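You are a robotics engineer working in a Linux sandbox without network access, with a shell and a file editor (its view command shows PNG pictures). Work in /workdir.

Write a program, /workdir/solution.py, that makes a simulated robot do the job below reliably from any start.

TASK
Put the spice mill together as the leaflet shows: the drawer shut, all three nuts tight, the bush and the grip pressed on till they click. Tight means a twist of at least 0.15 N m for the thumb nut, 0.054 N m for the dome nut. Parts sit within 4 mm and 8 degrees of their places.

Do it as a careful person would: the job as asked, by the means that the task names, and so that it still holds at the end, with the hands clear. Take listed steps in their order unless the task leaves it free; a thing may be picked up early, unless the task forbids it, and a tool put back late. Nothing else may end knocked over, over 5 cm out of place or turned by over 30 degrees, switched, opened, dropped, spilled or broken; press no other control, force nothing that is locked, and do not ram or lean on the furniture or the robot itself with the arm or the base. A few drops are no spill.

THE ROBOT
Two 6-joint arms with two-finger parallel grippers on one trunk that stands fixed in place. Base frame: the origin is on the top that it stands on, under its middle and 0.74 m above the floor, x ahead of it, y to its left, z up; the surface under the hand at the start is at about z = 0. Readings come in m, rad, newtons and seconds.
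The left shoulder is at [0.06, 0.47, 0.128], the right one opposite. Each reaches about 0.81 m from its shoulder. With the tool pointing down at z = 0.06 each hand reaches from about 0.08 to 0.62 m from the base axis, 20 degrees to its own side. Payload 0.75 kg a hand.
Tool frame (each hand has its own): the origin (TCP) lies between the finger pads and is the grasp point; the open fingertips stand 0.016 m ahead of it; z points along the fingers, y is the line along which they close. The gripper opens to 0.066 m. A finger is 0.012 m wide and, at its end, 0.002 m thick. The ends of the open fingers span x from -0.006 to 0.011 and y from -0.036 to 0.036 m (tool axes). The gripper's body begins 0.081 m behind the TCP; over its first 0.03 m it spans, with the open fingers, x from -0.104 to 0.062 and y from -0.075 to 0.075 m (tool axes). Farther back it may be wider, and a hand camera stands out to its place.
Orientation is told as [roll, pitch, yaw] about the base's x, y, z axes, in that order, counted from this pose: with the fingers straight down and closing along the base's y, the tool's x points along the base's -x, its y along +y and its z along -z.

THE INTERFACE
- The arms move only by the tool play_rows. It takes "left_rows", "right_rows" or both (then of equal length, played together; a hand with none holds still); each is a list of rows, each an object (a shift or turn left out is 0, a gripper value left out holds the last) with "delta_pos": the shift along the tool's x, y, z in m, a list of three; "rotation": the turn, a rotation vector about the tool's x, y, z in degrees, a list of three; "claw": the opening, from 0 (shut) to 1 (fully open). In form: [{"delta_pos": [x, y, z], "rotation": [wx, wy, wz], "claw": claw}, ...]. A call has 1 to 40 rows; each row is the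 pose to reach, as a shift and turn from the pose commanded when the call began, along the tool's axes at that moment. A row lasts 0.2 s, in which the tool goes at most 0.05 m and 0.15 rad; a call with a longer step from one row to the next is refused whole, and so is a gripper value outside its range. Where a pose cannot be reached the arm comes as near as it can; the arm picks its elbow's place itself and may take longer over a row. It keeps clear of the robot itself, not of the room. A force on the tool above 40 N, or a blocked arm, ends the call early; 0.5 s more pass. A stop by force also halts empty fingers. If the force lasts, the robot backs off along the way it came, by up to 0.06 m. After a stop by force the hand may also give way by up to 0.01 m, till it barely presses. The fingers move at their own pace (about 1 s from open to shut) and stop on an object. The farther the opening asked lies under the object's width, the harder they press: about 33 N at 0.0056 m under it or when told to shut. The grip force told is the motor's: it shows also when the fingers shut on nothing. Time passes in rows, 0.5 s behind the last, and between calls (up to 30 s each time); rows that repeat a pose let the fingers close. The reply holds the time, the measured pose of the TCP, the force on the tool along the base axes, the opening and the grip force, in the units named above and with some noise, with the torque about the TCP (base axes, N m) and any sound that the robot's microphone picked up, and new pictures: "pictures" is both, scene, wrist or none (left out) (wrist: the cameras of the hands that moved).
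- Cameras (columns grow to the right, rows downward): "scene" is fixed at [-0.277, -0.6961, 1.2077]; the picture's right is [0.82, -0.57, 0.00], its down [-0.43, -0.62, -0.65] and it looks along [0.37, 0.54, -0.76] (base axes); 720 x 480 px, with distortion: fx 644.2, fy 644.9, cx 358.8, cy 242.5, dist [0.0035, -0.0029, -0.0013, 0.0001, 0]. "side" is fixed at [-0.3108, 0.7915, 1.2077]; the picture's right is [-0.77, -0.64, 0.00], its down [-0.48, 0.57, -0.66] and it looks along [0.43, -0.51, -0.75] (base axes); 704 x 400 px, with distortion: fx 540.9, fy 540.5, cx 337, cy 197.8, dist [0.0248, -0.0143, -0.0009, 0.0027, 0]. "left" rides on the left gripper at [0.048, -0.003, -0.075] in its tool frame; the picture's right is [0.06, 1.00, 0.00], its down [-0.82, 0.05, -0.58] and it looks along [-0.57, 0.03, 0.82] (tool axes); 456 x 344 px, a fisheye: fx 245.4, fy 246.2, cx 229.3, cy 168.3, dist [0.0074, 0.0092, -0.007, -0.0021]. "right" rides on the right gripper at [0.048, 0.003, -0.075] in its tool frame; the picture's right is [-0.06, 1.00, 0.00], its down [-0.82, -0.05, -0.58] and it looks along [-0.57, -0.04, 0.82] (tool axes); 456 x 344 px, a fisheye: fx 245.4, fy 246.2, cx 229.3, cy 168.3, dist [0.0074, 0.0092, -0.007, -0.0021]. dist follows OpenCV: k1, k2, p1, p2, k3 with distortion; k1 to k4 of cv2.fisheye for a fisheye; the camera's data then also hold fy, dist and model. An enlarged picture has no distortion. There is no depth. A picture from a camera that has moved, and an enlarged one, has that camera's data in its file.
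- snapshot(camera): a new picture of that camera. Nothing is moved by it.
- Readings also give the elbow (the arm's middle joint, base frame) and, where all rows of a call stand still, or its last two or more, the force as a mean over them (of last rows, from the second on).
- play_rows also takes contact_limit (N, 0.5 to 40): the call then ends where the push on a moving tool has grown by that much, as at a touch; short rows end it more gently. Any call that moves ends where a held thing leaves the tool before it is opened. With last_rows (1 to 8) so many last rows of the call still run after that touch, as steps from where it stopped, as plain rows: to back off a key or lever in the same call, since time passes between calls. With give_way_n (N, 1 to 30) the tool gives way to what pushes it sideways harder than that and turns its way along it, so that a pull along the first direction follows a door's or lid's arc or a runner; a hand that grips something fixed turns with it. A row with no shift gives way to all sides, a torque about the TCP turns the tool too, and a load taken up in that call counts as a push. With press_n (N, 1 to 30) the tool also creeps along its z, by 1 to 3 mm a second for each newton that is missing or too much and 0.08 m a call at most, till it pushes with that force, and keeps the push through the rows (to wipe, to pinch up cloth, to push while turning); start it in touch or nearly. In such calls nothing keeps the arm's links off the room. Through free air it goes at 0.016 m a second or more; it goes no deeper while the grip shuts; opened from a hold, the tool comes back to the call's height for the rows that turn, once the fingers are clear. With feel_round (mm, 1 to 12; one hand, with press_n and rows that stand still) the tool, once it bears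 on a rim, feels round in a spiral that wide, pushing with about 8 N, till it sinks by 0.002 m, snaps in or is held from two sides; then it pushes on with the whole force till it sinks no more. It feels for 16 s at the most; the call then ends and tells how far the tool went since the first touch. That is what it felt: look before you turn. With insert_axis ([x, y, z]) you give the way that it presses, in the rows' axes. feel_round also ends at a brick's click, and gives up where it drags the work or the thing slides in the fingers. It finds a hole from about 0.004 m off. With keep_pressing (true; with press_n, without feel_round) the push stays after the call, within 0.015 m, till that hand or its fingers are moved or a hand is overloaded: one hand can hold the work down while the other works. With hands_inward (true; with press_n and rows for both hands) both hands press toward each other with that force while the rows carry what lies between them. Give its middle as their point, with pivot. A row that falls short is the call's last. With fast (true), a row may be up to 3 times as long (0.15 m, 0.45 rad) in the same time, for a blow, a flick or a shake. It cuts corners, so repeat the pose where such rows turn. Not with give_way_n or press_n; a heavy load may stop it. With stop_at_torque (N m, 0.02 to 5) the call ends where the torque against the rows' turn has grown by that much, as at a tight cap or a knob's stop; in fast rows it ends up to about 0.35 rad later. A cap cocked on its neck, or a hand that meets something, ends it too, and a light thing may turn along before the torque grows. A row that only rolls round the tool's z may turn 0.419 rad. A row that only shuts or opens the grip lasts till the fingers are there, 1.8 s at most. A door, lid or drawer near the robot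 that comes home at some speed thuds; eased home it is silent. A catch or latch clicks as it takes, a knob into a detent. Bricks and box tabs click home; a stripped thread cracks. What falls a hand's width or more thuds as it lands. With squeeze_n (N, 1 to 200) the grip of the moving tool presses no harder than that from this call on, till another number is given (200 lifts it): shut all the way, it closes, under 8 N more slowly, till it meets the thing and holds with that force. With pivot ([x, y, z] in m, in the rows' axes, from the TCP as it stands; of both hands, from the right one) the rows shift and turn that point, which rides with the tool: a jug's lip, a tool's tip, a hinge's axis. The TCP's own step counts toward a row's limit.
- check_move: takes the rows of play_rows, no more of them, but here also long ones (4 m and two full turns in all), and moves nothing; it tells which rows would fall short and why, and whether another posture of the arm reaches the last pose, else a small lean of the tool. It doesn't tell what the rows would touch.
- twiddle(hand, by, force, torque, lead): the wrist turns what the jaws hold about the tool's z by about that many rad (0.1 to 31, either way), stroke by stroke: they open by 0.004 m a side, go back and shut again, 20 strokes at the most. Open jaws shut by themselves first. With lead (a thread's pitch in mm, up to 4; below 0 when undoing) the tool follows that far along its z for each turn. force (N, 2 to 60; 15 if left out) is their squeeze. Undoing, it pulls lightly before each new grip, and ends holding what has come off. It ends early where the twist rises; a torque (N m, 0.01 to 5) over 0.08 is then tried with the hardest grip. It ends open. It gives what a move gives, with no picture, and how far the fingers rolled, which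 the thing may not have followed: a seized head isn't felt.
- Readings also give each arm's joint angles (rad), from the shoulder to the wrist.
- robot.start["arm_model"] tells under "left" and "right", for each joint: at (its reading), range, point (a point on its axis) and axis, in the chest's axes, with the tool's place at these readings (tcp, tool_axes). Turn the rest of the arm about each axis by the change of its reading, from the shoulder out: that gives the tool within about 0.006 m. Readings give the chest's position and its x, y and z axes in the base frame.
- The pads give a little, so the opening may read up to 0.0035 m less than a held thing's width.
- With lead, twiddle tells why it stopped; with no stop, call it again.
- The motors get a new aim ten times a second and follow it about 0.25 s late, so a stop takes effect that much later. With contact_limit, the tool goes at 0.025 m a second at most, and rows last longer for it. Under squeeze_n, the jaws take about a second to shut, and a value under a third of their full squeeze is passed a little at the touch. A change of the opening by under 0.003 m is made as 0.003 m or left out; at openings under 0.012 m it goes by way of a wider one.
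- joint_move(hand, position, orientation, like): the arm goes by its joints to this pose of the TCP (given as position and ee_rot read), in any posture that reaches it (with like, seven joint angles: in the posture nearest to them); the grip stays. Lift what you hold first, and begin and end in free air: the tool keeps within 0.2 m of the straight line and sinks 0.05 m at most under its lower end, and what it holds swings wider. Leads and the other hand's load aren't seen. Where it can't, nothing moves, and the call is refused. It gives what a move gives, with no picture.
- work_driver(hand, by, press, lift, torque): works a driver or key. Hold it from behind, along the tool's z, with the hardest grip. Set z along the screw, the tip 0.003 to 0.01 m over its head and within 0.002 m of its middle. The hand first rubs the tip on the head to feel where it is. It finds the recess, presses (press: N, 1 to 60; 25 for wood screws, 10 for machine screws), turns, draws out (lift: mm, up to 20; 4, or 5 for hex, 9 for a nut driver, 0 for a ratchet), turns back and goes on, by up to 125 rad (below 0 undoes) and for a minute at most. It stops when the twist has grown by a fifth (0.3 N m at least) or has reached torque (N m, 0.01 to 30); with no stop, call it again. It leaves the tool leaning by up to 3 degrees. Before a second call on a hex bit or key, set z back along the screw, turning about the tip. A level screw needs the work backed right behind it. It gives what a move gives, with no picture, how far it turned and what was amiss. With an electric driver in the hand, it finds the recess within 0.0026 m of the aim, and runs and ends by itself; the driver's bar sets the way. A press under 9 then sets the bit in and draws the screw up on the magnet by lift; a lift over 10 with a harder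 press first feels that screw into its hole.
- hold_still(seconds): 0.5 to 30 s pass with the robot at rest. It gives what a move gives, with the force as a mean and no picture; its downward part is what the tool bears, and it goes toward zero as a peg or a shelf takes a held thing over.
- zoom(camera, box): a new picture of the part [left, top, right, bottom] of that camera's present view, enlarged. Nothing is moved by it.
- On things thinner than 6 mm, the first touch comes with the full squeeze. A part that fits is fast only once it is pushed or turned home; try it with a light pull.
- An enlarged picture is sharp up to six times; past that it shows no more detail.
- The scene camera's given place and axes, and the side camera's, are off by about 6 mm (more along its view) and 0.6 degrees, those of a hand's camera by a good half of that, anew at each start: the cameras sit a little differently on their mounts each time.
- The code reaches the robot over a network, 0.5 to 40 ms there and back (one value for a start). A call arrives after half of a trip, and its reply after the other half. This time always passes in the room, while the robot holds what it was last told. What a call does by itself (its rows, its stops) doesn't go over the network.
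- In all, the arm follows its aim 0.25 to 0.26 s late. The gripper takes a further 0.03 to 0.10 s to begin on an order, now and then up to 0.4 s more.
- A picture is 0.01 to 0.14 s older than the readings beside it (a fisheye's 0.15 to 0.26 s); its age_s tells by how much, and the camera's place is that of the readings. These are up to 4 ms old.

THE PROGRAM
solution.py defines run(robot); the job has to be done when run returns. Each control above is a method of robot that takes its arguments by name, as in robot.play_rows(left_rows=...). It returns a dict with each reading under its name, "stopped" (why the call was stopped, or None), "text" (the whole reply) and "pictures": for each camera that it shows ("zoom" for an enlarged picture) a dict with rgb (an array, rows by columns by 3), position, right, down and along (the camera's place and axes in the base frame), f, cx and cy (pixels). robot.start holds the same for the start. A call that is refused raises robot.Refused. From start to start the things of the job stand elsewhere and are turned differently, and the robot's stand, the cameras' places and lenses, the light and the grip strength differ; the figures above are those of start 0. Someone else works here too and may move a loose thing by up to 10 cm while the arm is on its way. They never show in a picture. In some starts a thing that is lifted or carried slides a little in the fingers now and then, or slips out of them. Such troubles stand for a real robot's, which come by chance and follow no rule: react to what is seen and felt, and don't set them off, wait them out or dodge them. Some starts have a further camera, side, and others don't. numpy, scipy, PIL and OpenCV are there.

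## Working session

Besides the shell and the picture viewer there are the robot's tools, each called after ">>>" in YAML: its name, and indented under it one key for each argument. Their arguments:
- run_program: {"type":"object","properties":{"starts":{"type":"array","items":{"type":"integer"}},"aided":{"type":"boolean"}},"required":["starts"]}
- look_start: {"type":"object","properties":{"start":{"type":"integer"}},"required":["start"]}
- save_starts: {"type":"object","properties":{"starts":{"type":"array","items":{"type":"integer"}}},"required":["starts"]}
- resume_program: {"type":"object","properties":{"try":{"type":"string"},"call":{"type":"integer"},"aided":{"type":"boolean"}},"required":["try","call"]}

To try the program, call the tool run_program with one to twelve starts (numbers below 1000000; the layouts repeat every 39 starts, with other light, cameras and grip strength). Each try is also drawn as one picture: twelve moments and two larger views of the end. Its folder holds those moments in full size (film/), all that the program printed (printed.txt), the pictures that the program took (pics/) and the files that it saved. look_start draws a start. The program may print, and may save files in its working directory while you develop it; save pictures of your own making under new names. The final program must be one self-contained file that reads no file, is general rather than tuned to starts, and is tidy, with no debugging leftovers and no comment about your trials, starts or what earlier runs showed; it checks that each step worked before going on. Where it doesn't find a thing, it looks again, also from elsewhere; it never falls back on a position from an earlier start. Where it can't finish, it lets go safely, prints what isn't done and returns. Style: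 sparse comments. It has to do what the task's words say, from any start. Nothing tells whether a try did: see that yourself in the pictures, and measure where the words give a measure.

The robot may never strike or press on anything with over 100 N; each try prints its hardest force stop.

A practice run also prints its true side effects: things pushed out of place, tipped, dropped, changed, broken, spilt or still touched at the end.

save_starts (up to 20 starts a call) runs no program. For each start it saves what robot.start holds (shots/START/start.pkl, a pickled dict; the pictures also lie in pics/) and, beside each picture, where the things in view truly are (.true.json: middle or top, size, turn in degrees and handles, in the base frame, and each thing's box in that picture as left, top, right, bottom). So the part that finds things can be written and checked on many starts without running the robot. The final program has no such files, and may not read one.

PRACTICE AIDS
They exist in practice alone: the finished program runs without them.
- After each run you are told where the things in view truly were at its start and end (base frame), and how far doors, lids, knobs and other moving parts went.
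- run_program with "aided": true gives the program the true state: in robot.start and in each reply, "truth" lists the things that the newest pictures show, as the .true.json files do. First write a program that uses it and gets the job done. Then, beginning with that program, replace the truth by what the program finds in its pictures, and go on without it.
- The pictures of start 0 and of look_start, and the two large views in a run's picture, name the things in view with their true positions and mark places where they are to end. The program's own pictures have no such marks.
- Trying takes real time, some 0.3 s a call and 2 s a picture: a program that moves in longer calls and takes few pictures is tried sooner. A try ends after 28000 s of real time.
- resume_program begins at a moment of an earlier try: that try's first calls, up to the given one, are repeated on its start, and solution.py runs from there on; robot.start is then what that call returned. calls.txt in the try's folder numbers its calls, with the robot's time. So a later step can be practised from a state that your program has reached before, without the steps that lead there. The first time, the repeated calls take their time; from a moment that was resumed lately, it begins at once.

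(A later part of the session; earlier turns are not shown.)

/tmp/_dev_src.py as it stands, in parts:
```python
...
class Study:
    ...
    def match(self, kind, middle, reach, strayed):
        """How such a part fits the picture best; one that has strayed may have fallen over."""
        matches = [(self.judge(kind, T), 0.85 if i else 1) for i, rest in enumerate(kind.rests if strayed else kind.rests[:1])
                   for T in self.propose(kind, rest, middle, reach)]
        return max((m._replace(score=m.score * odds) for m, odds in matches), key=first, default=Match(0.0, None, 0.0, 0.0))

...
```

```bash
cd /workdir; cat src/find.py src/room.py; cat ov.py cr.py | head -80
```

```text
# ---------------------------------------------------------------- finding things

SHEET = 51, 93
GRID = np.indices(SHEET).reshape(2, -1).T - [2, 46]
CELLS = np.c_[GRID * 0.015, np.full(len(GRID), 0.008)]
HANDY = (GRID % 2 == 0).all(1) & (np.abs(CELLS[:, 0] - 0.27) < 0.19) & (np.abs(CELLS[:, 1]) < 0.46)
FAR = 0.62
LEAFLET = Block((-3, 120), (-212, 212), (0, 300), T=pose(ry(26 * DEG)))
# Colours as brightness, redness and yellowness, in logarithms, against those of the table.
TINT = np.array([[1 / 3, 1 / 3, 1 / 3], [1, -1, 0], [0.5, 0.5, -1]], np.float32)
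SHADE = np.array([1, -0.15, -0.2])
TINTS = {DRAWER: (-0.45, 0.16, 0.23), SPINDLE: (-0.2, -0.05, -0.2), RING: (-0.84, 0.05, -0.03), HOPPER: (-0.46, 0.2, 0.83),
         BRIDGE: (-0.49, -0.47, -0.2), THUMB_NUT: (-0.47, 0.14, 0.81), BUSH: (0.29, -0.13, -0.32), SPACER: (-1.09, -0.03, -0.22),
         COLLAR: (-0.14, -0.08, -0.22), CRANK: (-0.49, -0.47, -0.2), DOME_NUT: (-0.14, -0.02, -0.1), GRIP: (-0.41, 0.36, 0.43),
         WOOD: (0.02, 0.03, 0.09)}


def edge_energy(view):
    mix = np.array([[0.45, 0.45, 0.45], [1.8, -1.8, 0], [0.9, 0.9, -1.8]], np.float32)
    im = cv2.GaussianBlur(view.log @ mix.T, (0, 0), 0.7)
    return np.sqrt(sum((cv2.Sobel(im, -1, *d, scale=0.125)**2).sum(2) for d in ((1, 0), (0, 1))))


def eroded(mask, size):
    return cv2.erode(mask.astype(np.uint8), np.ones((size, size))) > 0


def unhidden(eye, P, ok, blocks, margin):
    ok = ok.copy()
    for block in blocks:
        ok[ok] = ~block.hides(eye, P[ok], margin)
    return ok


def woody(tint):
    """The colours against the table's, and how far each is from the table's, lit or shaded."""
    likely = (np.abs(tint[:, 1] - 0.19) < 0.17) & (np.abs(tint[:, 2] - 0.43) < 0.25) & (tint[:, 0] > 4.3)
    tint = tint - (np.median(tint[likely], 0) if likely.any() else 0)
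    return tint, np.linalg.norm((tint - np.clip(tint[:, :1], -0.8, 0.2) * SHADE) / [0.35, 0.1, 0.13], axis=1)


Match = collections.namedtuple('Match', 'score T shown edges')


class Study:
    """Finds out what an enlarged picture shows on the table; the others are the bodies already known in it."""

    def __init__(self, view, camera, others):
        self.view, self.camera, self.others = view, camera, others
        self.shape = view.h // 3, view.w // 3
        px = np.indices(self.shape)[::-1].reshape(2, -1).T * 3 + 1.0
        self.rays = view.rays(px)
        self.depth = first_hit(others, 0 * self.rays, self.rays)
        self.tint, self.off_wood = woody(view.sample(view.log, px) @ TINT.T)

    def image(self, values):
        return values.reshape(self.shape).astype(np.float32)

    def like(self, kind):
        off = np.linalg.norm((self.tint - TINTS[kind]) / [0.35, 0.1, 0.13], axis=1)
        return (off < 2.5) & ((off < self.off_wood + 0.3) | (kind is WOOD))

    def judge(self, kind, T):
        """Fits a pose; tells how well shape and colour agree with it, how much of the part shows, and how clear its edges are."""
        guess = self.view, kind.shape, inv(self.camera) @ T, self.others
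        F, _, edges = fit(*guess, (10, 10, 0.5), (0.2, 0.2, 10), T[:3, :3])
        if abs(T[2, 2]) < 0.97:
            propped, _, better = fit(*guess, (10, 10, 2), (5, 5, 10), T[:3, :3])
            F, edges = (propped, better) if better > 1.2 * edges else (F, edges)
        depth = first_hit([(kind.shape, F)], 0 * self.rays, self.rays)
        inside = depth < self.depth
        away = cv2.distanceTransform(self.image(np.isinf(depth)).astype(np.uint8), cv2.DIST_L2, 3).ravel() * 3 * norm(F[:3, 3]) / self.view.f[0]
        around = (away > 0.002) & (away < 0.007) & np.isinf(self.depth)
        if inside.sum() < 20 or around.sum() < 20:
            return Match(0.0, T, 0.0, 0.0)
        colour = norm((np.median(self.tint[inside], 0) - TINTS[kind]) / [0.2, 0.06, 0.1])
        filled, apart = self.like(kind)[inside].mean(), (self.off_wood[around] < 1.3).mean()
        X = apply(F, kind.points)
        far = np.linalg.norm(X, axis=1)
        shown = self.view.inside(self.view.pixels(X)) & (first_hit(self.others, 0 * X, X / far[:, None]) > far)
        if kind is WOOD:
            hole = np.linalg.norm(np.cross(self.rays, apply(F, (0, 0, 0.022))), axis=1) < 0.003
            edges *= np.clip(-3 * self.tint[hole, 0].sum() / max(hole.sum(), 1), 0, 1)
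        return Match(edges * min(1, filled + 0.3) * apart**2 / (1 + (colour / 5)**4), self.camera @ F, shown.mean(), edges)

    def propose(self, kind, rest, middle, reach):
        """The likeliest poses of a part that rests so within reach of the middle."""
        view, C, eye = self.view, inv(self.camera), self.camera[:3, 3]
        pixel, height = norm(eye - middle) / view.f[0], apply(rest, kind.middle)[2]
        like = self.like(kind) & np.isinf(self.depth)
        if like.sum() * (3 * pixel)**2 < 0.003 * kind.radius:
            return []
        n = 2 * round(0.0007 / pixel) + 3
        gate = np.clip(3 * cv2.blur(self.image(like), (n, n)), 0, 1)

        def slide(p, yaw, reach, cell):
            T, score = coarse(view, kind.shape, C @ kind.on_table(rest, p, yaw), (), reach / pixel, max(2, round(cell / pixel)), gate)
            ray = apply(self.camera @ T, kind.middle) - eye
            return score, eye + ray * (height - eye[2]) / ray[2], yaw

        def polish(p, yaw):
            return max((slide(p, yaw + d * step, 0.008, 0.0012) for d in (-0.5, -0.25, 0, 0.25, 0.5)), key=first)

        step, cell = 0.008 / kind.radius, min(0.003, 0.1 * kind.radius)
        if kind.stands(rest):
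            return [kind.on_table(rest, slide(slide(middle, 0, reach, cell)[1], 0, 0.004, 0.001)[1], 0)]
        span = 2 * math.pi / {WOOD: 4, BRIDGE: 2}.get(kind, 1)
        tries = sorted((slide(middle, yaw, reach, cell) for yaw in np.arange(0, span, step)), key=first)[-3:]
        _, p, yaw = max((polish(p, yaw) for _, p, yaw in tries), key=first)
        return [kind.on_table(rest, p, yaw), kind.on_table(rest, *polish(p, yaw + span / 2)[1:])]

    def match(self, kind, middle, reach, strayed):
        """How such a part fits the picture best; one that has strayed may have fallen over."""
        matches = [(self.judge(kind, T), 0.85 if i else 1) for i, rest in enumerate(kind.rests if strayed else kind.rests[:1])
                   for T in self.propose(kind, rest, middle, reach)]
        return max((m._replace(score=m.score * odds) for m, odds in matches), key=first, default=Match(0.0, None, 0.0, 0.0))

    def best(self, middle, reach, least, strayed):
        """The part that the picture shows best, if it shows one well."""
        match, kind = max(((self.match(kind, middle, reach, kind in strayed), kind) for kind in KINDS),
                          key=lambda found: found[0].score * found[1].radius**0.25)
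        return Part(kind, match.T) if match.score > least and match.shown > 0.7 else None


class Finder(Scene):
    """Keeps a map of the table's cells: which were seen clean, and how often one showed something unknown."""

    def in_sight(self, arm, camera, P):
        """Which points a camera on the open hand would show."""
        local = apply(inv(camera), P)
        ok = arm.wide.inside(arm.wide.pixels(local), 4)
        rays = local[ok] / np.linalg.norm(local[ok], axis=1)[:, None]
        ok[ok] = np.isinf(first_hit([(fingers(OPEN), inv(arm.mount))], 0 * rays, rays))
        return unhidden(camera[:3, 3], P, ok, self.fixed + [b for p in self.parts if p.fitted for b in p.blocks()], 0.004)

    def find_leaflet(self):
        """The leaflet stands behind the mill; its white margin tells where."""
        poses = np.mgrid[0.15:0.31:0.005, -0.18:0.18:0.01, -0.3:0.3:0.02].reshape(3, -1)
        rim = [(y, 0, 0, 1) for y in np.linspace(-200, 200, 17)] + [(s * 210, z, -s, 0) for s in (1, -1) for z in range(15, 130, 20)]
        rim = np.array(rim) * MM
        px, py, yaw = poses[:, :, None]
        score = 0
        for arm in self.arms:
            for _ in itertools.islice(self.outlooks(arm, (0.22, 0, 0), ((0, 45, 0.5), (0, 50, 0.55), (0, 55, 0.6))), 1):
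                view = arm.snapshot()
                white = view.log[..., 2] - view.log[..., 0] + 0.3 * view.log[..., 1]
                white = np.clip(white - np.median(white[:100, 100:-100]), 0, 0.4)
                for side in (1, -1):
                    y, s = (rim[:, :2] + 4 * side * rim[:, 2:]).T
                    x, z = s * math.sin(27 * DEG), s * math.cos(27 * DEG)
                    P = np.stack(np.broadcast_arrays(px + x * np.cos(yaw) - y * np.sin(yaw), py + x * np.sin(yaw) + y * np.cos(yaw), z), 2)
                    pixels = view.pixels(apply(inv(arm.camera), P.reshape(-1, 3)))
                    score = score + side * view.sample(white, pixels.reshape(len(P), -1, 2)).mean(1)
            self.park(arm)
        x, y, yaw = poses[:, np.argmax(score)]
        if np.max(score) > 0.06:
            self.fixed[-1] = LEAFLET.placed(pose(rz(yaw), (x, y, 0)))

    def missing(self):
        return [k for k in KINDS if sum(p.kind is k for p in self.parts) < (2 if k is THUMB_NUT else 1)]

    def loose(self, kind):
        return [p for p in self.parts if p.kind is kind and not p.fitted]

    def study(self, arm, points, margin, skip=None):
        return Study(arm.zoom(points, margin), arm.camera, self.bodies(arm, np.mean(points, 0), skip))

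    def identify(self, arm, P, least):
        middle = (P.min(0) + P.max(0)) / 2
        part = self.study(arm, P, 0.03).best(middle, np.linalg.norm(P - middle, axis=1).max() + 0.015, least, self.strayed)
        if part:
            wanted = part.kind in self.missing()
            stale = [p for p in self.loose(part.kind) if norm(p.middle - part.middle) < (0.012 if wanted else 0.13)]
            if len(stale) == 1:
                self.parts.remove(stale[0])
            elif not wanted:
                return None
        return part

    def table_top(self, arm, view):
        """The point of the table behind each pixel, whether it is in view, and whether the top reaches that far."""
        eye, shape = arm.camera[:3, 3], (view.h, view.w)
        rays = view.rays(np.indices(shape)[::-1].reshape(2, -1).T) @ arm.camera[:3, :3].T
        P = eye + rays * ((0.008 - eye[2]) / np.minimum(rays[:, 2], -0.1))[:, None]
        shown = rays[:, 2] < -0.57
        shown[shown] = self.in_sight(arm, arm.camera, P[shown])
        shown = unhidden(eye, P, shown, arm_blocks(self.other(arm)) + arm_blocks(arm)[:1], 0.005)
        shown = eroded(shown.reshape(shape), 9).ravel()
        wood = shown.copy()
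        wood[shown] = woody(view.log.reshape(-1, 3)[shown] @ TINT.T)[1] < 1
        wood = eroded(wood.reshape(shape), 5)
        labels = cv2.connectedComponents(wood.astype(np.uint8))[1].ravel()
        core = np.all(np.abs(apply(inv(self.origin), P)[:, :2] - [0.33, 0]) < [0.28, 0.55], 1) & wood.ravel()
        top = P[np.isin(labels, labels[core]), :2][::5]
        if len(top) < 100:
            return P, shown, np.zeros(len(P), bool)
        sides = ConvexHull(top).equations
        return P, shown, (P[:, :2] @ sides[:, :2].T + sides[:, 2]).max(1) < -0.008

    def look(self, arm, least):
        """Takes a wide picture and a close one of each unknown thing in it."""
        view = arm.snapshot()
        eye, shape = arm.camera[:3, 3], (view.h, view.w)
        P, shown, top = self.table_top(arm, view)
        free = unhidden(eye, P, shown & top, [b for p in self.parts if not p.fitted for b in p.blocks()], 0.008)
        energy, tried = edge_energy(view), apply(inv(self.origin), P)[:, 0] > FAR
        for _ in range(12):
            heat = cv2.GaussianBlur(energy * free.reshape(shape), (0, 0), 2.5)
            warm = heat.ravel() * ~tried
            if warm.max() < 0.045 or not self.missing():
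                break
            labels = cv2.connectedComponents((heat > 0.036).astype(np.uint8))[1].ravel()
            blob = (labels == labels[warm.argmax()]) & (np.linalg.norm(P - P[warm.argmax()], axis=1) < 0.16)
            part = self.identify(arm, P[blob], least)
            if part:
                self.parts.append(part)
                free = unhidden(eye, P, free, part.blocks(), 0.008)
            else:
                tried |= blob
        px = view.pixels(apply(inv(arm.camera), self.cells))
        at_cells = lambda mask: (view.sample(eroded(mask.reshape(shape), 7).astype(np.uint8), px) > 0) & view.inside(px, 8)
        clean = at_cells(shown & top & (heat.ravel() < 0.045))
        self.clean |= clean
        self.odd += at_cells(shown) & ~clean

    def search(self, where, least=0.15, enough=math.inf):
        """Looks at these cells from one place after another, while a part is missing or enough new cells can be seen."""
        self.clean[where], self.odd[where] = False, 0
        posts = [(arm, post(arm, heading, reach, 0.28, lean)) for arm in self.arms for heading in range(-60, 121, 15)
                 for reach in (0.16, 0.26, 0.36, 0.46) for lean in (0, 20)]
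        posts = [(arm, q) for arm, q in posts if q is not None and self.free(arm, q)]
        shown = []
        for arm, q in posts:
            camera = arm.at(q) @ arm.mount
            near = np.linalg.norm(self.cells - camera[:3, 3], axis=1) < 1.45 * camera[2, 3]
            near[near] = self.in_sight(arm, camera, self.cells[near])
            shown.append(eroded(near.reshape(SHEET), 3).ravel() & where)
        worth, last = np.where(CELLS[:, 0] > FAR, 0.5, 1.0), None
        while posts and (self.missing() or enough < math.inf):
            gains = np.array(shown) @ (worth * ~self.clean * (self.odd < 3)) * [1 if arm is last else 0.6 for arm, _ in posts]
            best = gains.argmax()
            if gains[best] < (3 if set(self.missing()) - {WOOD} else min(enough, 50)):
                break
            last, q = posts.pop(best)
            worth[shown.pop(best)] *= 0.4
            self.park(self.other(last))
            self.travel(last, q, claw=OPEN)
            self.look(last, least)

    def find(self):
        """Finds what is missing, first round where it was lost and then everywhere."""
        areas = [np.ones(len(CELLS), bool)]
        if self.lost_near is not None:
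            areas.insert(0, np.linalg.norm((self.cells - self.lost_near)[:, :2], axis=1) < 0.17)
        for where, least in itertools.product(areas, (0.15, 0.1)):
            if set(self.missing()) - {WOOD}:
                self.search(where, least)
        self.lost_near = None

    def survey(self):
        self.cells = apply(self.origin, CELLS)
        self.clean, self.odd = np.zeros(len(CELLS), bool), np.zeros(len(CELLS), int)
        self.find_leaflet()
        self.search(np.ones(len(CELLS), bool), enough=60)
        self.find()
        beside = np.abs(apply(inv(self.fixed[-1].T), self.cells)[:, 1]) > 0.24
        unknown = (~self.clean & beside & (CELLS[:, 0] > FAR - 0.02)).reshape(SHEET)
        for band in np.array_split(np.arange(SHEET[1]), 19):
            rows = np.flatnonzero(unknown[:, band].any(1))
            if len(rows):
                corners = CELLS.reshape(*SHEET, 3)[rows[0], band] / MM
                self.fixed.insert(0, Block((corners[0, 0], 900), (corners[0, 1] - 8, corners[-1, 1] + 8), (0, 190), T=self.origin))

    def sight(self, arm, part):
        """Measures a loose part's place anew; tells whether it is there."""
        study = self.study(arm, apply(part.T, part.kind.points), 0.02, part)
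        kind, eye = part.kind, arm.camera[:3, 3]
        near = coarse(study.view, kind.shape, inv(arm.camera) @ part.T, study.others, 0.008 * study.view.f[0] / norm(part.middle - eye))[0]
        ray = apply(arm.camera @ near, kind.middle) - eye
        here = study.judge(kind, shift(*eye + ray * (part.middle - eye)[2] / ray[2] - part.middle) @ part.T)
        if here.edges > 0.13 and norm(apply(here.T, kind.middle) - part.middle) < 0.005:
            here = here._replace(score=max(here.score, 0.1))
        other = study.match(kind, part.middle, 0.03, kind in self.strayed)
        match = other if other.score > 1.15 * here.score else here
        say('  sight', kind.name, match.score, match.edges, (apply(match.T, kind.middle) - part.middle) * 1000, tilt(match.T))
        if match.score > 0.095:
            part.T = match.T
        return match.score > 0.095


# ---------------------------------------------------------------- clearance

def finger_points():
    rows = []
    for z in (16, 10, 3, -5, -14, -23, -32, -42, -54, -67, -80):
        t = min(1.2, (16 - z) / 56)
        half, inner, outer = 5.5 + 15 * t, 0.6 + 4 * t, min(2 + 20 * t, 23)
        rows += [(2.3 * max(0, 1 - t) + x, y, z) for x in np.linspace(-half, half, 3 if t < 0.5 else 5) for y in (inner, outer)]
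    return np.array(rows + [(x, y, z) for x, z in CARRIER[:6] for y in (5.5, 11, 16.5, 22)]) * MM


FINGER = finger_points()
PALM = np.array([(x, y, -96, 16) for x in (-9, 9) for y in range(-60, 61, 20)]
                + [(50, 0, -84, 15), (32, 0, -96, 10), (-86, 0, -116, 35), (-45, 0, -130, 20)]
                + [(0, 0, z, 40) for z in (-135, -170, -200)]) * MM


def hand_balls(opening):
    """The hand as rows of x, y, z and radius in the tool's frame."""
    F = as_balls(FINGER + [0, opening / 2, 0])
    return np.vstack([F, F * [1, -1, 1, 1], PALM])


class Block:
    """An obstacle: a box, or a cylinder along its z where no y is given (mm)."""

    def __init__(self, x, y, z, at=(0, 0), T=np.eye(4)):
        self.round = y is None
        x, y = ((-x, x), (-x, x)) if self.round else (x, y)
        spans = np.array([x, y, z], float) * MM
        self.half = (spans[:, 1] - spans[:, 0]) / 2
        self.T = T @ pose(None, spans.mean(1) + np.r_[at, 0] * MM)

    def placed(self, T):
        other = Block.__new__(Block)
        other.round, other.half, other.T = self.round, self.half, T @ self.T
        return other

    def distance(self, P):
        L = np.abs((P - self.T[:3, 3]) @ self.T[:3, :3])
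        d = np.c_[np.hypot(L[:, 0], L[:, 1]), L[:, 2]] - self.half[1:] if self.round else L - self.half
        return np.linalg.norm(np.maximum(d, 0), axis=1) + np.minimum(d.max(1), 0)

    def hides(self, eye, P, margin):
        """Which of the points lie behind the block, seen from the eye."""
        near, far = 0, 1
        for R in (self.T[:3, :3] @ rz(a * DEG) for a in ((0, 30, 60) if self.round else (0,))):
            t = (np.multiply.outer([[-1], [1]], self.half + margin) - (eye - self.T[:3, 3]) @ R) / ((P - eye) @ R + 1e-12)
            near, far = np.maximum(near, t.min(0).max(1)), np.minimum(far, t.max(0).min(1))
        return near < far

    def points(self):
        x, y, z = (np.linspace(-h, h, math.ceil(h / 0.008) + 1) for h in self.half)
        a = np.arange(12) * math.pi / 6
        flat = np.c_[np.cos(a), np.sin(a)] * x[-1] if self.round else itertools.product(x, y)
        return apply(self.T, [(*p, h) for p in flat for h in z])


def as_balls(P):
    return np.c_[P, np.zeros(len(P))]


def clearance(balls, blocks, enough=0.04):
    """The least gap between balls and blocks, as far as it is under enough."""
    P, r = balls[:, :3], balls[:, 3]
    apart = np.linalg.norm(P - np.array([b.T[:3, 3] for b in blocks])[:, None], axis=2) - r
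    apart -= np.linalg.norm([b.half for b in blocks], axis=1)[:, None]
    least = enough
    for i in np.flatnonzero(apart.min(1) < enough):
        near = apart[i] < least
        if near.any():
            least = min(least, (blocks[i].distance(P[near]) - r[near]).min())
    return least


def bar(a, b, radius):
    axis = unit(b - a)
    turn = rz(bearing(axis)) @ ry(math.acos(np.clip(axis[2], -1, 1)))
    return Block(radius, None, (-radius / 2, norm(b - a) / MM + radius / 2), T=pose(turn, a))


def arm_balls(arm, q, hand):
    T, elbow, wrist, _ = links(arm.side, q)
    T, (elbow, wrist) = arm.base @ T, apply(arm.base, [elbow, wrist])
    t = np.linspace(0, 1, 7)[:, None]
    return np.vstack([np.c_[apply(T, hand[:, :3]), hand[:, 3]], np.c_[elbow + (wrist - elbow) * t, np.full(7, 0.045)]])


def arm_blocks(arm):
    _, elbow, wrist, _ = links(arm.side, arm.q)
    shoulder, elbow, wrist = apply(arm.base, [SHOULDER[arm.side], elbow, wrist])
    reach = arm.opening * 500 + 24
    hand = [Block((-28, 28), (-reach, reach), (-81, -30)), Block((-16, 18), (12 - reach, reach - 12), (-30, 16)),
            Block((-117, 66), (-31, 31), (-148, -68)), Block((-26, 26), (-76, 76), (-112, -80)), Block(42, None, (-240, -110))]
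    return [bar(shoulder, elbow, 70), bar(elbow, wrist, 48)] + [b.placed(arm.T) for b in hand]


TABLE = Block((-2000, 2000), (-2000, 2000), (-500, 0))
FIXTURES = [Block(50, None, (0, 54)), Block((-36, 36), (-36, 36), (0, 68)), Block(36, None, (0, 700), T=pose(ry(-20 * DEG))),
            *(Block(r, None, z, 1000 * p[:2]) for p in SHOULDER.values() for r, z in ((108, (0, 22)), (62, (0, 170))))]
# The robot stops its hands short of its own shoulders.
KEEP_OFF = [Block(*size, 1000 * p[:2]) for p in SHOULDER.values() for size in ((120, None, (0, 95)), ((-200, 0), (-68, 68), (0, 98)))]


def route(arm, goal, blocks, hand, margin):
    """Postures that take the arm to the goal, clear of the blocks, if any are found."""
    start = arm.q
    gap = lambda q: clearance(arm_balls(arm, q, hand), blocks, margin)
    ends = [(arm.at(q)[:3, 3], gap(q) - 0.002) for q in (start, goal)]
    length = lambda a, b: np.abs(a - b) @ [0.5, 0.5, 0.4, 0.15, 0.2, 0.1]

    def free(a, b):
        for t in np.linspace(0, 1, math.ceil(length(a, b) / 0.02) + 2)[1:-1]:
            q = a + (b - a) * t
            p = arm.at(q)[:3, 3]
            if gap(q) < min(margin, *(least + 10 * margin * norm(p - end) for end, least in ends)):
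                return False
        return True

    if free(start, goal):
        return [goal]
    chance = np.random.default_rng(0)
    raised = [arm.solve(shift(z=h) @ arm.at(q)) for q in (start, goal) for h in (0.03, 0.07, 0.13)]
    mixed = [start + (goal - start) * chance.random() + chance.normal(0, [0.2, 0.35, 0.3, 0.15, 0.3, 0.15]) for _ in range(150)]
    vias = [q for q in raised + mixed if q is not None and np.all(q > LOW) and np.all(q < HIGH) and gap(q) >= margin]
    vias.sort(key=lambda q: length(start, q) + length(q, goal))
    outs, ins = [], []
    for via in vias:
        out, back = free(start, via), free(via, goal)
        if out and back:
            return [via, goal]
        pairs = [(via, b) for b in ins[:8]] if out else [(a, via) for a in outs[:8]] if back else []
        for a, b in pairs:
            if free(a, b):
                return [a, b, goal]
        (outs if out else ins if back else []).append(via)
    return None
"""ov.py run n1 n2 ... : overlays of logged fits (no n: list)"""
from dev import *
import types
from mont import mont
g=load('src/geo.py','src/vis.py','src/arm.py','src/room.py','src/parts.py','src/scene.py','src/find.py','src/job.py','src/steps.py')
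globals().update({k:v for k,v in g.items() if k!='__name__'})
m=types.ModuleType('sol'); m.__dict__.update(g); sys.modules['sol']=m
np.set_printoptions(linewidth=200,suppress=True,precision=2)
_vi=View.__init__
def _vinit(self,pic): _vi(self,pic); self.pic=pic
View.__init__=_vinit
def rundir(r): return sorted(glob.glob('/workdir/runs/'+r+'*'),key=len)[0] if not os.path.exists('/workdir/runs/'+r) else '/workdir/runs/'+r
def fits(r): return pickle.load(open(rundir(r)+'/fits.pkl','rb'))
def log(r): return pickle.load(open(rundir(r)+'/log.pkl','rb'))
def draw(pic,items,scale=1,gamma=0.8):
    v=View(pic); im=cv2.resize((255*(v.rgb/255.)**gamma).astype(np.uint8),None,fx=scale,fy=scale,interpolation=cv2.INTER_CUBIC)
    for shape,T,o in items:
        try: P,px,n,ol,idx=v.outline(shape,T,o,7)
        except Exception: continue
        for p,k in zip(px,ol): cv2.circle(im,(int(((p[0]+.5)*scale-.5)*16),int(((p[1]+.5)*scale-.5)*16)),12,(255,0,255) if k else (0,255,255),-1,cv2.LINE_AA,4)
    return im
def show(spec,scale=1):
    r,ns=spec.split(':'); F=fits(r); out=[]
    for n in map(int,ns.split(',')):
        fs=[f for k,f in F.items() if k[0]==n]
        im=draw(fs[0][0],[f[1:4] for f in fs],scale); cv2.putText(im,'%s:%d %s'%(r[-7:],n,' '.join('%.2f'%f[4] for f in fs)),(4,16),0,0.5,(255,0,0),1); out.append(im)
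    return out
if __name__=='__main__':
    if ':' not in sys.argv[1]: print([(k[0],round(float(f[4]),2)) for k,f in fits(sys.argv[1]).items()])
    else:
        sc=float(os.environ.get('S',0.8)); ims=[i for s in sys.argv[1:] for i in show(s,sc)]
        mont(ims,'v/a.png',int(os.environ.get('C',4)),1,False)
"""cr.py run:n,n  [half mm] : crops round the fitted thing, plain and with overlay"""
from ov import *
half=float(os.environ.get('H',22)); ims=[]; ims2=[]
for spec in sys.argv[1:]:
    r,ns=spec.split(':'); F=fits(r)
    for n in map(int,ns.split(',')):
        f=[f for k,f in F.items() if k[0]==n][-1]; v=View(f[0]); T=f[2]
        P=v.outline(f[1],T,())[1]; c=(P.min(0)+P.max(0))/2 if os.environ.get('M') else v.pixels(T[None,:3,3])[0]
        sc=150/(half*v.f[0]/T[2,3]/1000)
        for out,items in ((ims,[]),(ims2,[f[1:4]])):
            out.append(cv2.getRectSubPix(draw(f[0],items,sc),(300,300),tuple((c+.5)*sc)))
        cv2.putText(ims[-1],'%d %.2f'%(n,f[4]),(4,16),0,0.5,(255,0,0),1)
mont(ims+ims2,'v/a.png',len(ims),1,False)
```

```bash
cd /workdir; grep -n -E "caught|TROUBLE|dome|tight" runs/035_start39/trace.txt | head -60; echo ----; grep -n -E "caught|TROUBLE|tight" runs/035_start42/trace.txt runs/035_start45/trace.txt | head -40
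```

```text
9:87   blob [ -93.81 -210.17] dome nut [ -97.26 -206.65    9.5 ]
162:457   caught 4.78
176:480   tight after 5.31 stopped in row 8 (left hand): the torque grew by the amount asked; the commanded pose is now the measured one
194:531   caught 5.71
208:554   tight after 5.29 stopped in row 6 (right hand): the torque grew by the amount asked; the commanded pose is now the measured one
279:739 == 15 dome_nut t 1013.10
280:739   plan dome nut 8.9s right final 6.34 [ -97.26 -206.65] [0. 0.] lean [9, 9]
281:742   sight dome nut 0.23 0.29 [-0.09 -0.56  0.17] 0.01
291:775   caught 7.99
295:779 TROUBLE the dome nut does not catch its thread
298:793   TRUE dome nut [ -93. -179.   10.] -47.00 0 [0.0, 0.019] 
300:793   plan dome nut 8.8s right final 6.49 [ -93.02 -178.82] [0. 0.] lean [12, 12]
301:797   sight dome nut 0.22 0.28 [0.45 0.46 0.04] 0.00
312:842   caught 7.44
319:864   caught 8.97
323:868 TROUBLE the dome nut does not catch its thread
504:  File "solution.py", line 2213, in dome_nut
509:sol.Unfinished: the dome nut was not found
----
runs/035_start42/trace.txt:77:293 TROUBLE the spindle slipped out of the fingers
runs/035_start42/trace.txt:170:534   caught 4.25
runs/035_start42/trace.txt:185:566   tight after 5.15 stopped in row 4 (left hand): the torque grew by the amount asked; the commanded pose is now the measured one
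runs/035_start42/trace.txt:199:608   caught 4.71
runs/035_start42/trace.txt:215:641   tight after 5.29 stopped in row 12 (right hand): the torque grew by the amount asked; the commanded pose is now the measured one
runs/035_start42/trace.txt:301:850   caught 8.73
runs/035_start42/trace.txt:309:867   caught 9.51
runs/035_start42/trace.txt:313:871 TROUBLE the dome nut does not catch its thread
runs/035_start42/trace.txt:329:919   caught 6.74
runs/035_start42/trace.txt:340:943   tight after 2.47 stopped in row 13 (right hand): the torque grew by the amount asked; the commanded pose is now the measured one
runs/035_start42/trace.txt:358:989   tight after 6.57 stopped in row 7 (right hand): the torque grew by the amount asked; the commanded pose is now the measured one
runs/035_start45/trace.txt:159:459   caught 4.49
runs/035_start45/trace.txt:173:483   tight after 5.22 stopped in row 7 (left hand): the torque grew by the amount asked; the commanded pose is now the measured one
runs/035_start45/trace.txt:187:519   caught 8.29
runs/035_start45/trace.txt:195:537   caught 5.78
runs/035_start45/trace.txt:208:558   tight after 5.25 stopped in row 6 (right hand): the torque grew by the amount asked; the commanded pose is now the measured one
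runs/035_start45/trace.txt:290:773   caught 6.63
runs/035_start45/trace.txt:304:807   tight after 4.11 stopped in row 9 (right hand): the torque grew by the amount asked; the commanded pose is now the measured one
runs/035_start45/trace.txt:317:838   tight after 6.05 stopped in row 7 (right hand): the torque grew by the amount asked; the commanded pose is now the measured one
```

```bash
cd /workdir; sed -n 279,330p runs/035_start39/trace.txt | cut -c1-220; echo ----; sed -n 290,360p runs/035_start42/trace.txt | cut -c1-200
```

```text
739 == 15 dome_nut t 1013.10
739   plan dome nut 8.9s right final 6.34 [ -97.26 -206.65] [0. 0.] lean [9, 9]
742   sight dome nut 0.23 0.29 [-0.09 -0.56  0.17] 0.01
744   settle True 0 [ 1.41  0.09 -0.35] -> [ 1.41  0.09 -0.35  0.25 -0.04 -0.39]
746   settle True 1 [-0.23 -0.41 -2.22] -> [-0.25  0.26 -0.19  0.33  0.12 -0.16]
751   hold? 0.25 0.28 [ 0.39  0.04 -1.17 -0.04 -0.68  0.01]
751   hold 0.25 open 20.20 [-0.13  0.    0.01 -0.02  0.84 -0.  ]
753   tip 0.26 [  0.17   1.57 193.01] 60 [60.0]
761   settle True 6 [-0.16  1.2   1.85] -> [-0.1  -1.07 -1.62  1.48 -0.13 -0.12]
770   settle True 6 [-0.32  0.49  1.87] -> [ 0.34 -0.26  0.38  0.51 -0.05 -0.06]
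774   feed 4 left 6.80 [ 0.58  1.22  6.8  -0.47 -0.17 -0.02] F [2.8 5.3 6.8]
775   roll True 2.49 M 0.03 F [-0.6 -0.2 -2.5] tip [ -0.47   1.08 192.88] 20.80
775   caught 7.99
776   roll True -1.24 M 0.04 F [1.1 1.1 0.8] tip [ -0.37   0.61 195.11] 20.20
779   hold? 0.21 0.27 [-0.12  0.04  0.11  0.17 -3.69 -0.01]
779   hold 0.27 open 20.20 [ 0.54  0.15  0.04 -0.29 -4.51 -0.  ]
779 TROUBLE the dome nut does not catch its thread
787   settle True 0 [1.35 1.01 0.22] -> [ 1.35  1.01  0.22  0.23 -0.2   0.13]
788   feed 1 left 2.35 [-0.    0.42  1.35 -0.04 -0.1   0.06] F [-0.7 -2.7 12.1]
793   TRUE dome nut [ -93. -179.   10.] -47.00 0 [0.0, 0.019] 
793        mine [ -93.03 -178.83   10.85]
793   plan dome nut 8.8s right final 6.49 [ -93.02 -178.82] [0. 0.] lean [12, 12]
797   sight dome nut 0.22 0.28 [0.45 0.46 0.04] 0.00
799   settle True 0 [0.38 0.43 0.15] -> [ 0.38  0.43  0.15  0.11 -0.02 -0.08]
805   settle True 5 [ 0.46  0.76 -2.59] -> [-0.2  -0.31 -0.1   0.55 -0.18 -0.06]
810   hold? 0.26 0.27 [ 0.1   0.06 -0.71  0.    6.15 -0.  ]
810   hold 0.26 open 20.20 [ 0.19  0.09  0.05  0.07 -0.55 -0.  ]
812   tip 0.14 [  0.17   0.88 193.  ] 60 [16.0]
821   settle True 7 [-0.35 -0.2   3.23] -> [ 0.76  1.23  0.13  1.55 -0.32  0.05]
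837   settle True 13 [-1.27  0.59  1.69] -> [-0.09 -0.18 -0.58  0.14  0.32  0.02]
839   feed 2 left 9.27 [ 0.41  1.26  9.27 -0.42  0.01  0.01] F [3.1 5.9 5. ]
841   feed 1 left 9.15 [-0.53  1.55  9.15 -0.73 -0.15  0.11] F [2.4 4.9 7.6]
842   roll True 2.49 M -0.06 F [-1.8 -2.9 -1.2] tip [ -0.25   0.19 192.84] 20.80
842   caught 7.44
843   roll True -1.13 M -0.02 F [-1.9 -3.3 -3.1] tip [ -1.96   1.58 194.06] 20.20
846   hold? 0.26 0.28 [ 0.02  0.   -0.06 -0.06  3.46  0.02]
846   hold 0.26 open 20.20 [ 0.2   0.04  0.06  0.16 -0.76  0.  ]
860   settle True 11 [0.42 0.71 1.04] -> [ 0.33 -0.17 -0.74 -0.09  0.05 -0.17]
863   feed 3 left 7.26 [ 0.2   1.02  7.26 -0.17 -0.11  0.03] F [3.6 5.7 5.7]
864   roll True 2.48 M -0.04 F [-2.  -4.9 -4.8] tip [ -0.73   0.94 194.44] 20.80
864   caught 8.97
865   roll True -1.40 M -0.04 F [-3.  -6.  -4.9] tip [ -1.82   0.26 196.17] 20.20
868   hold? 0.27 0.28 [-0.51  0.04  1.08  0.08  8.86 -0.01]
868   hold 0.27 open 20.20 [-0.24  0.04 -0.15  0.14 -0.26  0.  ]
868 TROUBLE the dome nut does not catch its thread
873 STOP play_rows stopped in row 4 (right hand): the held thing left the tool; the commanded pose is now the measured one
873     heard: pop
873   SLACK 7.70 0.00 [-11.7  -25.61 273.69]
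884   blob [127.39 148.35]
886   blob [-262.66  -31.11]
886   look right ['dom']
892   blob [-268.86   36.75]
----
821   settle True 0 [0.53 0.89 0.47] -> [ 0.53  0.89  0.47  0.11  0.01 -0.08]
824   settle True 2 [-0.07  1.8  -1.71] -> [-0.02 -0.06 -0.42  0.54 -0.28  0.39]
829   hold? 0.21 0.35 [ 0.44  0.06 -1.05 -0.05  0.13  0.01]
829   hold 0.35 open 20.60 [-0.64  0.07  1.09  0.08  0.73  0.  ]
831   tip 0.09 [  0.   0. 193.] 59 [59.0]
839   settle True 6 [3.34 2.54 0.14] -> [ 0.4  -0.18 -0.97  0.96  1.69  0.46]
844   settle True 2 [-0.62 -0.98  2.37] -> [ 0.09  0.47  0.07  0.22 -0.05 -0.11]
847   feed 3 left 7.74 [-0.83  0.72  7.74 -0.32 -0.28 -0.36] F [4.  6.7 6.8]
849   feed 1 left 7.93 [-1.66  0.29  7.93 -0.42 -0.28 -0.26] F [ 0.4  0.6 -0.2]
850   SLACK 7.80 20.90 [  1.95  -3.37 208.32]
850   roll True 2.49 M 0.00 F [-2.3 -2.8 -2.9] tip [  0.68  -0.12 192.71] 20.90
850   caught 8.73
851   roll True -1.25 M 0.02 F [-1.1 -1.7 -1.4] tip [ -0.15  -1.2  194.73] 20.20
854   hold? 0.18 0.27 [-0.19  0.04  0.31 -0.    5.46  0.  ]
854   hold 0.27 open 20.20 [ 0.51  0.01 -0.21  0.12  4.86 -0.  ]
860   settle True 3 [-0.88  0.04  1.41] -> [ 0.09  0.18  1.36  0.26 -0.03 -0.03]
863   feed 3 left 12.70 [ 0.31  0.59 12.7  -0.6  -0.19 -0.18] F [4.1 5.4 3.5]
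866   feed 2 left 12.60 [ 1.87  0.98 12.6  -1.2  -0.26 -0.01] F [1.5 1.3 5.3]
867   roll True 2.49 M 0.05 F [ 0.1 -1.1  5.2] tip [  1.85  -2.12 193.79] 20.40
867   caught 9.51
868   roll True -1.52 M -0.07 F [-1.8 -4.8 -1. ] tip [ -0.36  -1.29 192.6 ] 20.40
871   hold? 0.17 0.29 [-0.59  0.02  1.11 -0.12 -2.46  0.05]
871   hold 0.29 open 20.20 [ 1.3  -0.02 -0.8   0.26 -2.99  0.  ]
871 TROUBLE the dome nut does not catch its thread
880   settle True 1 [ 0.78 -1.82  0.5 ] -> [-0.29  0.35  0.77  0.15 -0.25 -0.42]
881   feed 1 left 1.36 [ 1.21 -0.23  0.36  0.03 -0.09  0.19] F [-2.9 -1.7  8. ]
886   TRUE dome nut [ -33. -241.   10.] -94.00 0 [0.0, 0.019] 
886        mine [ -32.33 -240.76    9.86]
886   plan dome nut 7.3s right final 7.06 [ -32.32 -240.75] [0. 0.] lean [12, 12]
890   sight dome nut 0.23 0.29 [-0.02  0.31  0.04] 0.01
892   settle True 0 [-0.26  0.21  0.05] -> [-0.26  0.21  0.05  0.03 -0.02 -0.11]
894   settle True 1 [-0.23  1.42 -2.7 ] -> [ 0.63 -0.18  0.19  0.25  0.01  0.05]
899   hold? 0.22 0.29 [ 0.38  0.04 -1.18  0.02  4.18 -0.  ]
899   hold 0.29 open 20.40 [-1.09  0.06  0.99  0.08  4.99 -0.  ]
901   tip 0.29 [  1.04  -0.04 193.  ] 59 [9.0]
908   settle True 5 [3.4  1.62 0.57] -> [ 0.3  -0.55 -2.11  0.92  1.55  0.68]
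915   settle True 4 [-0.3   0.36  2.8 ] -> [ 0.03 -0.44  0.15  0.01  0.16 -0.14]
918   feed 3 left 7.33 [-0.2   0.8   7.33 -0.45 -0.11 -0.34] F [2.5 4.  7.5]
919   roll True 2.49 M 0.03 F [-0.7 -2.5 -2.3] tip [  0.6    0.54 190.42] 21.40
919   caught 6.74
922   roll True 2.49 M -0.01 F [ 0.6 -0.1  0.6] tip [  0.19  -0.18 190.49] 21.40
927   settle True 4 [ 0.52 -0.51 -2.78] -> [ 0.31  0.4  -0.17 -0.62 -1.06 -0.36]
928   roll True 2.50 M -0.02 F [3.1 4.1 7.4] tip [  0.1   -0.49 188.19] 20.90
930   roll True 2.48 M -0.02 F [-2.1 -3.6 -2.8] tip [  0.43  -0.9  189.15] 20.60
935   settle True 4 [ 1.01 -1.19  1.65] -> [-0.6  -0.27  1.95 -0.33 -1.09 -0.88]
936 STOP play_rows stopped in row 3 (right hand): the torque grew by the amount asked; the commanded pose is now the measured one
937   roll False -2.43 M 0.01 F [-3.9 -5.1 -5.9] tip [  1.06  -1.68 183.43] 23.00
941   settle True 3 [-0.23  0.91  5.88] -> [-0.43 -0.25  1.61  0.26 -1.52 -0.2 ]
942 STOP play_rows stopped in row 13 (right hand): the torque grew by the amount asked; the commanded pose is now the measured one
943   roll False 0.50 M 0.02 F [-2.9 -6.  -1.7] tip [ -0.22  -1.6  184.96] 22.10
943   tight after 2.47 stopped in row 13 (right hand): the torque grew by the amount asked; the commanded pose is now the measured one
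948   settle True 4 [0.17 0.18 9.28] -> [-0.07 -0.57 -1.28 -0.04 -0.48 -0.38]
949   roll True 2.49 M 0.06 F [0.5 3.  0.4] tip [ -0.1    0.34 187.29] 20.60
951   roll True 2.49 M 0.00 F [-2.9 -4.9 -5.2] tip [ -0.18  -1.49 192.16] 20.90
956   settle True 4 [-0.18 -0.27 -4.2 ] -> [-0.28 -0.24 -0.04 -0.61  0.08 -0.15]
957 STOP play_rows stopped in row 7 (right hand): the torque grew by the amount asked; the commanded pose is now the measured one
958   roll False -1.78 M 0.00 F [-2.1 -4.6 -4.6] tip [  0.28  -1.79 183.98] 21.80
964   settle True 5 [-1.06  0.63  4.66] -> [ 0.01  0.47 -0.64 -0.51  0.05  0.25]
965   roll True 1.00 M 0.03 F [-0.4 -2.1 -3.2] tip [ -1.23  -1.79 188.14] 21.10
967   roll True 2.49 M -0.02 F [-1.3 -2.3 -2.5] tip [  0.1   -1.1  186.13] 20.60
972   settle True 4 [ 2.09  0.03 -1.59] -> [-0.12 -0.45 -2.09  0.12 -0.15 -0.84]
973   roll True 2.49 M 0.00 F [-1.3 -3.5  0.3] tip [  0.07  -1.29 184.96] 20.60
982   settle True 8 [-1.01  0.16  3.7 ] -> [ 0.63 -0.58 -2.48  0.01 -0.29 -0.32]
983 STOP play_rows stopped in row 23 (right hand): the torque grew by the amount asked; the commanded pose is now the measured one
984   roll False 1.44 M -0.01 F [-2.6 -6.8 -5.4] tip [ -0.46  -1.55 189.45] 20.60
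987   settle True 2 [ 0.09  0.08 -2.66] -> [-0.51 -1.12  0.69  0.14 -0.34  0.02]
988 STOP play_rows stopped in row 7 (right hand): the torque grew by the amount asked; the commanded pose is now the measured one
989   roll False 0.22 M 0.09 F [-2.4 -5.4 -7.1] tip [  0.17  -1.07 185.54] 20.60
989   tight after 6.57 stopped in row 7 (right hand): the torque grew by the amount asked; the commanded pose is now the measured one
993   roll True 0.04 M 0.00 F [3.7 5.9 6.3] tip [  0.87  -0.79 184.26] 20.60
998   TRUE dome nut [  1.  -2. 193.] -123.00 1 [0.184, 0.203] 
```

```bash
cd /workdir; for d in runs/035_start*; do echo "$d: $(grep -n -E 'caught|tight after' $d/trace.txt | awk '{ if ($2=="caught") printf "c%s ", $3; else printf "T%s | ", $4}')"; done; for d in runs/03[0-3]_start*; do echo "$d: $(grep -n -E 'caught|tight after' $d/trace.txt | awk '{ if ($2=="caught") printf "c%s ", $3; else printf "T%s | ", $4}')"; done
```

```text
runs/035_start39: c4.78 T5.31 | c5.71 T5.29 | c7.99 c7.44 c8.97 
runs/035_start42: c4.25 T5.15 | c4.71 T5.29 | c8.73 c9.51 c6.74 T2.47 | T6.57 | 
runs/035_start44: 
runs/035_start45: c4.49 T5.22 | c8.29 c5.78 T5.25 | c6.63 T4.11 | T6.05 | 
runs/035_start49: c1.37 T5.25 | c6.85 T6.05 | c5.96 T5.51 | 
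runs/035_start51: c0.55 T5.19 | c1.95 T5.29 | c0.18 T5.97 | 
runs/035_start53: c4.37 T5.27 | c5.55 T5.29 | c6.08 T5.38 | 
runs/035_start59: 
runs/035_start64: c2.63 T5.16 | c5.76 T5.28 | c6.57 T6.03 | 
runs/035_start66: c0.24 T5.25 | c4.01 T5.17 | c5.59 T5.50 | 
runs/035_start72: c5.11 T5.18 | c4.75 T5.19 | c6.06 T5.65 | 
runs/035_start77: c4.51 T5.24 | c5.41 T5.32 | c6.84 T5.58 | 
runs/030_start25: 
runs/031_start39: c6.99 T5.95 | c4.79 T5.38 | c6.88 
runs/031_start41: c4.09 T5.24 | c5.98 T5.50 | c3.71 T5.28 | 
runs/031_start42: c8.62 c6.08 T5.22 | 
runs/031_start44: 
runs/031_start45: 
runs/031_start46: c5.63 T5.22 | c5.08 T5.31 | c5.73 T5.74 | 
runs/031_start51: c2.72 T5.17 | c2.85 T5.27 | c4.98 T5.81 | 
runs/031_start58: c5.35 T5.14 | c3.88 T5.18 | c6.36 T5.32 | 
runs/031_start59: c5.34 T5.16 | c6.38 T5.28 | 
runs/031_start64: 
runs/031_start66: 
runs/031_start75: c4.88 T5.29 | c4.86 T5.23 | c5.91 T6.02 | 
runs/032_start0: 
runs/033_start41: 
runs/033_start46: grep: runs/030_start25/trace.txt: No such file or directory
grep: runs/032_start0/trace.txt: No such file or directory
```

```bash
cd /workdir; cat > t64.py <<'E'
import glob,re,sys
for d in sorted(glob.glob('runs/0[23]*_start*')):
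    try: L=open(d+'/trace.txt').read().splitlines()
    except Exception: continue
    step=None; out={}
    for l in L:
        m=re.match(r'\d+ == (\d+) (\w+)',l)
        if m: step=m.group(1)+m.group(2); seen=False; continue
        if not step or 'nut' not in step: continue
        w=l.split()
        if len(w)<3: continue
        o=out.setdefault(step,[])
        if w[1]=='plan' and 'final' in l: o.append('[%s L%s]'%(('l' if 'left' in l else 'r'),l.split()[-1].strip(']')))
        if w[1]=='feed' and float(w[4])>2.6: o.append(w[4])
        if w[1]=='caught': o.append('c'+w[2])
        if w[1]=='tight': o.append('T'+w[3])
        if w[1]=='TROUBLE': o.append('!!')
    for k,o in out.items():
        if o and sys.argv[1] in k: print(d[5:],k,' '.join(o))
E
python3 t64.py dome; python3 t64.py thumb | awk '{print}' | cut -c1-100 | tail -60
```

```text
029_start35 15dome_nut [l L0] 7.07
029_start35 16tighten_dome_nut T5.31
029_start8 15dome_nut [l L0] 7.92
029_start8 16tighten_dome_nut T5.43
031_start39 15dome_nut [r L9] 7.73 c6.88 !! !! !! !! !! !! !! !!
031_start41 15dome_nut [l L0] 7.80 c3.71 T5.28
031_start46 15dome_nut [r L0] 6.66 c5.73 T5.74
031_start51 15dome_nut [r L0] 6.98 c4.98 T5.81
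031_start58 15dome_nut [r L0] 7.07 c6.36 T5.32
031_start75 15dome_nut [r L0] 6.99 c5.91 T6.02
035_start39 15dome_nut [r L9] 6.80 c7.99 !! [r L12] 9.27 9.15 c7.44 7.26 c8.97 !!
035_start42 15dome_nut [r L12] 7.74 7.93 c8.73 12.70 12.60 c9.51 !! [r L12] 7.33 c6.74 T2.47 T6.57
035_start45 15dome_nut [r L12] 6.83 c6.63 T4.11 T6.05
035_start49 15dome_nut [l L0] 8.39 5.63 c5.96 T5.51
035_start51 15dome_nut [r L0] 7.47 7.13 c0.18 T5.97
035_start53 15dome_nut [l L0] 6.46 c6.08 T5.38
035_start64 15dome_nut [r L0] 7.99 7.99 c6.57 T6.03
035_start66 15dome_nut [r L0] 6.79 c5.59 T5.50
035_start72 15dome_nut [l L0] 7.45 7.45 c6.06 T5.65
035_start77 15dome_nut [l L0] 7.82 7.76 c6.84 T5.58
029_start35 6thumb_nut [l L0] 6.03
029_start35 7tighten_thumb_nut T5.15
029_start35 8thumb_nut 2.91 [l L0] 5.95
029_start35 9tighten_thumb_nut T5.17
029_start8 6thumb_nut [l L0] !! [l L0] 8.22
029_start8 7tighten_thumb_nut T5.51
029_start8 8thumb_nut !! [l L3] 5.13
029_start8 9tighten_thumb_nut T5.23
031_start39 8thumb_nut [l L0] 9.14 c6.99 T5.95
031_start39 9thumb_nut [r L0] 8.38 c4.79 T5.38
031_start41 8thumb_nut [l L0] 7.63 c4.09 T5.24
031_start41 9thumb_nut [l L0] 8.81 c5.98 T5.50
031_start42 8thumb_nut [l L0] 8.73 c8.62 !! [l L0] 8.45 c6.08 T5.22
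031_start42 9thumb_nut !! !! !! !! !! !! !! !!
031_start46 8thumb_nut [r L0] 5.95 c5.63 T5.22
031_start46 9thumb_nut [r L0] 8.72 c5.08 T5.31
031_start51 8thumb_nut [r L0] 5.56 c2.72 T5.17
031_start51 9thumb_nut [r L0] 6.14 c2.85 T5.27
031_start58 8thumb_nut [l L0] 6.34 c5.35 T5.14
031_start58 9thumb_nut [r L0] 6.10 c3.88 T5.18
031_start59 8thumb_nut [l L0] 8.29 c5.34 T5.16
031_start59 9thumb_nut [l L0] 8.40 c6.38 T5.28
031_start75 8thumb_nut [r L0] 8.38 c4.88 T5.29
031_start75 9thumb_nut [r L0] 6.27 c4.86 T5.23
035_start39 8thumb_nut [l L0] 8.74 5.65 c4.78 T5.31
035_start39 9thumb_nut [r L0] [r L0] 9.34 6.26 c5.71 T5.29
035_start42 8thumb_nut 4.78 [l L0] 8.39 5.87 c4.25 T5.15
035_start42 9thumb_nut [r L0] 8.82 5.55 c4.71 T5.29
035_start45 8thumb_nut [l L0] 5.79 c4.49 T5.22
035_start45 9thumb_nut [r L0] 11.01 9.38 c8.29 8.65 6.55 c5.78 T5.25
035_start49 8thumb_nut [l L7] 8.69 5.71 c1.37 T5.25
035_start49 9thumb_nut [l L7] 8.71 9.08 c6.85 T6.05
035_start51 8thumb_nut [r L0] 5.91 c0.55 T5.19
035_start51 9thumb_nut [r L0] 8.12 5.98 c1.95 T5.29
035_start53 8thumb_nut [l L0] 9.33 5.85 c4.37 T5.27
035_start53 9thumb_nut [r L0] 8.56 6.24 c5.55 T5.29
035_start64 8thumb_nut [l L0] 5.83 c2.63 T5.16
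035_start64 9thumb_nut [r L0] 8.94 6.36 c5.76 T5.28
035_start66 8thumb_nut [r L0] !! [r L0] 5.86 c0.24 T5.25
035_start66 9thumb_nut [r L0] 5.90 c4.01 T5.17
035_start72 8thumb_nut [l L0] 6.03 c5.11 T5.18
035_start72 9thumb_nut [l L0] 5.55 c4.75 T5.19
035_start77 8thumb_nut [l L0] 8.82 5.60 c4.51 T5.24
035_start77 9thumb_nut [l L0] 8.07 5.91 c5.41 T5.32
```

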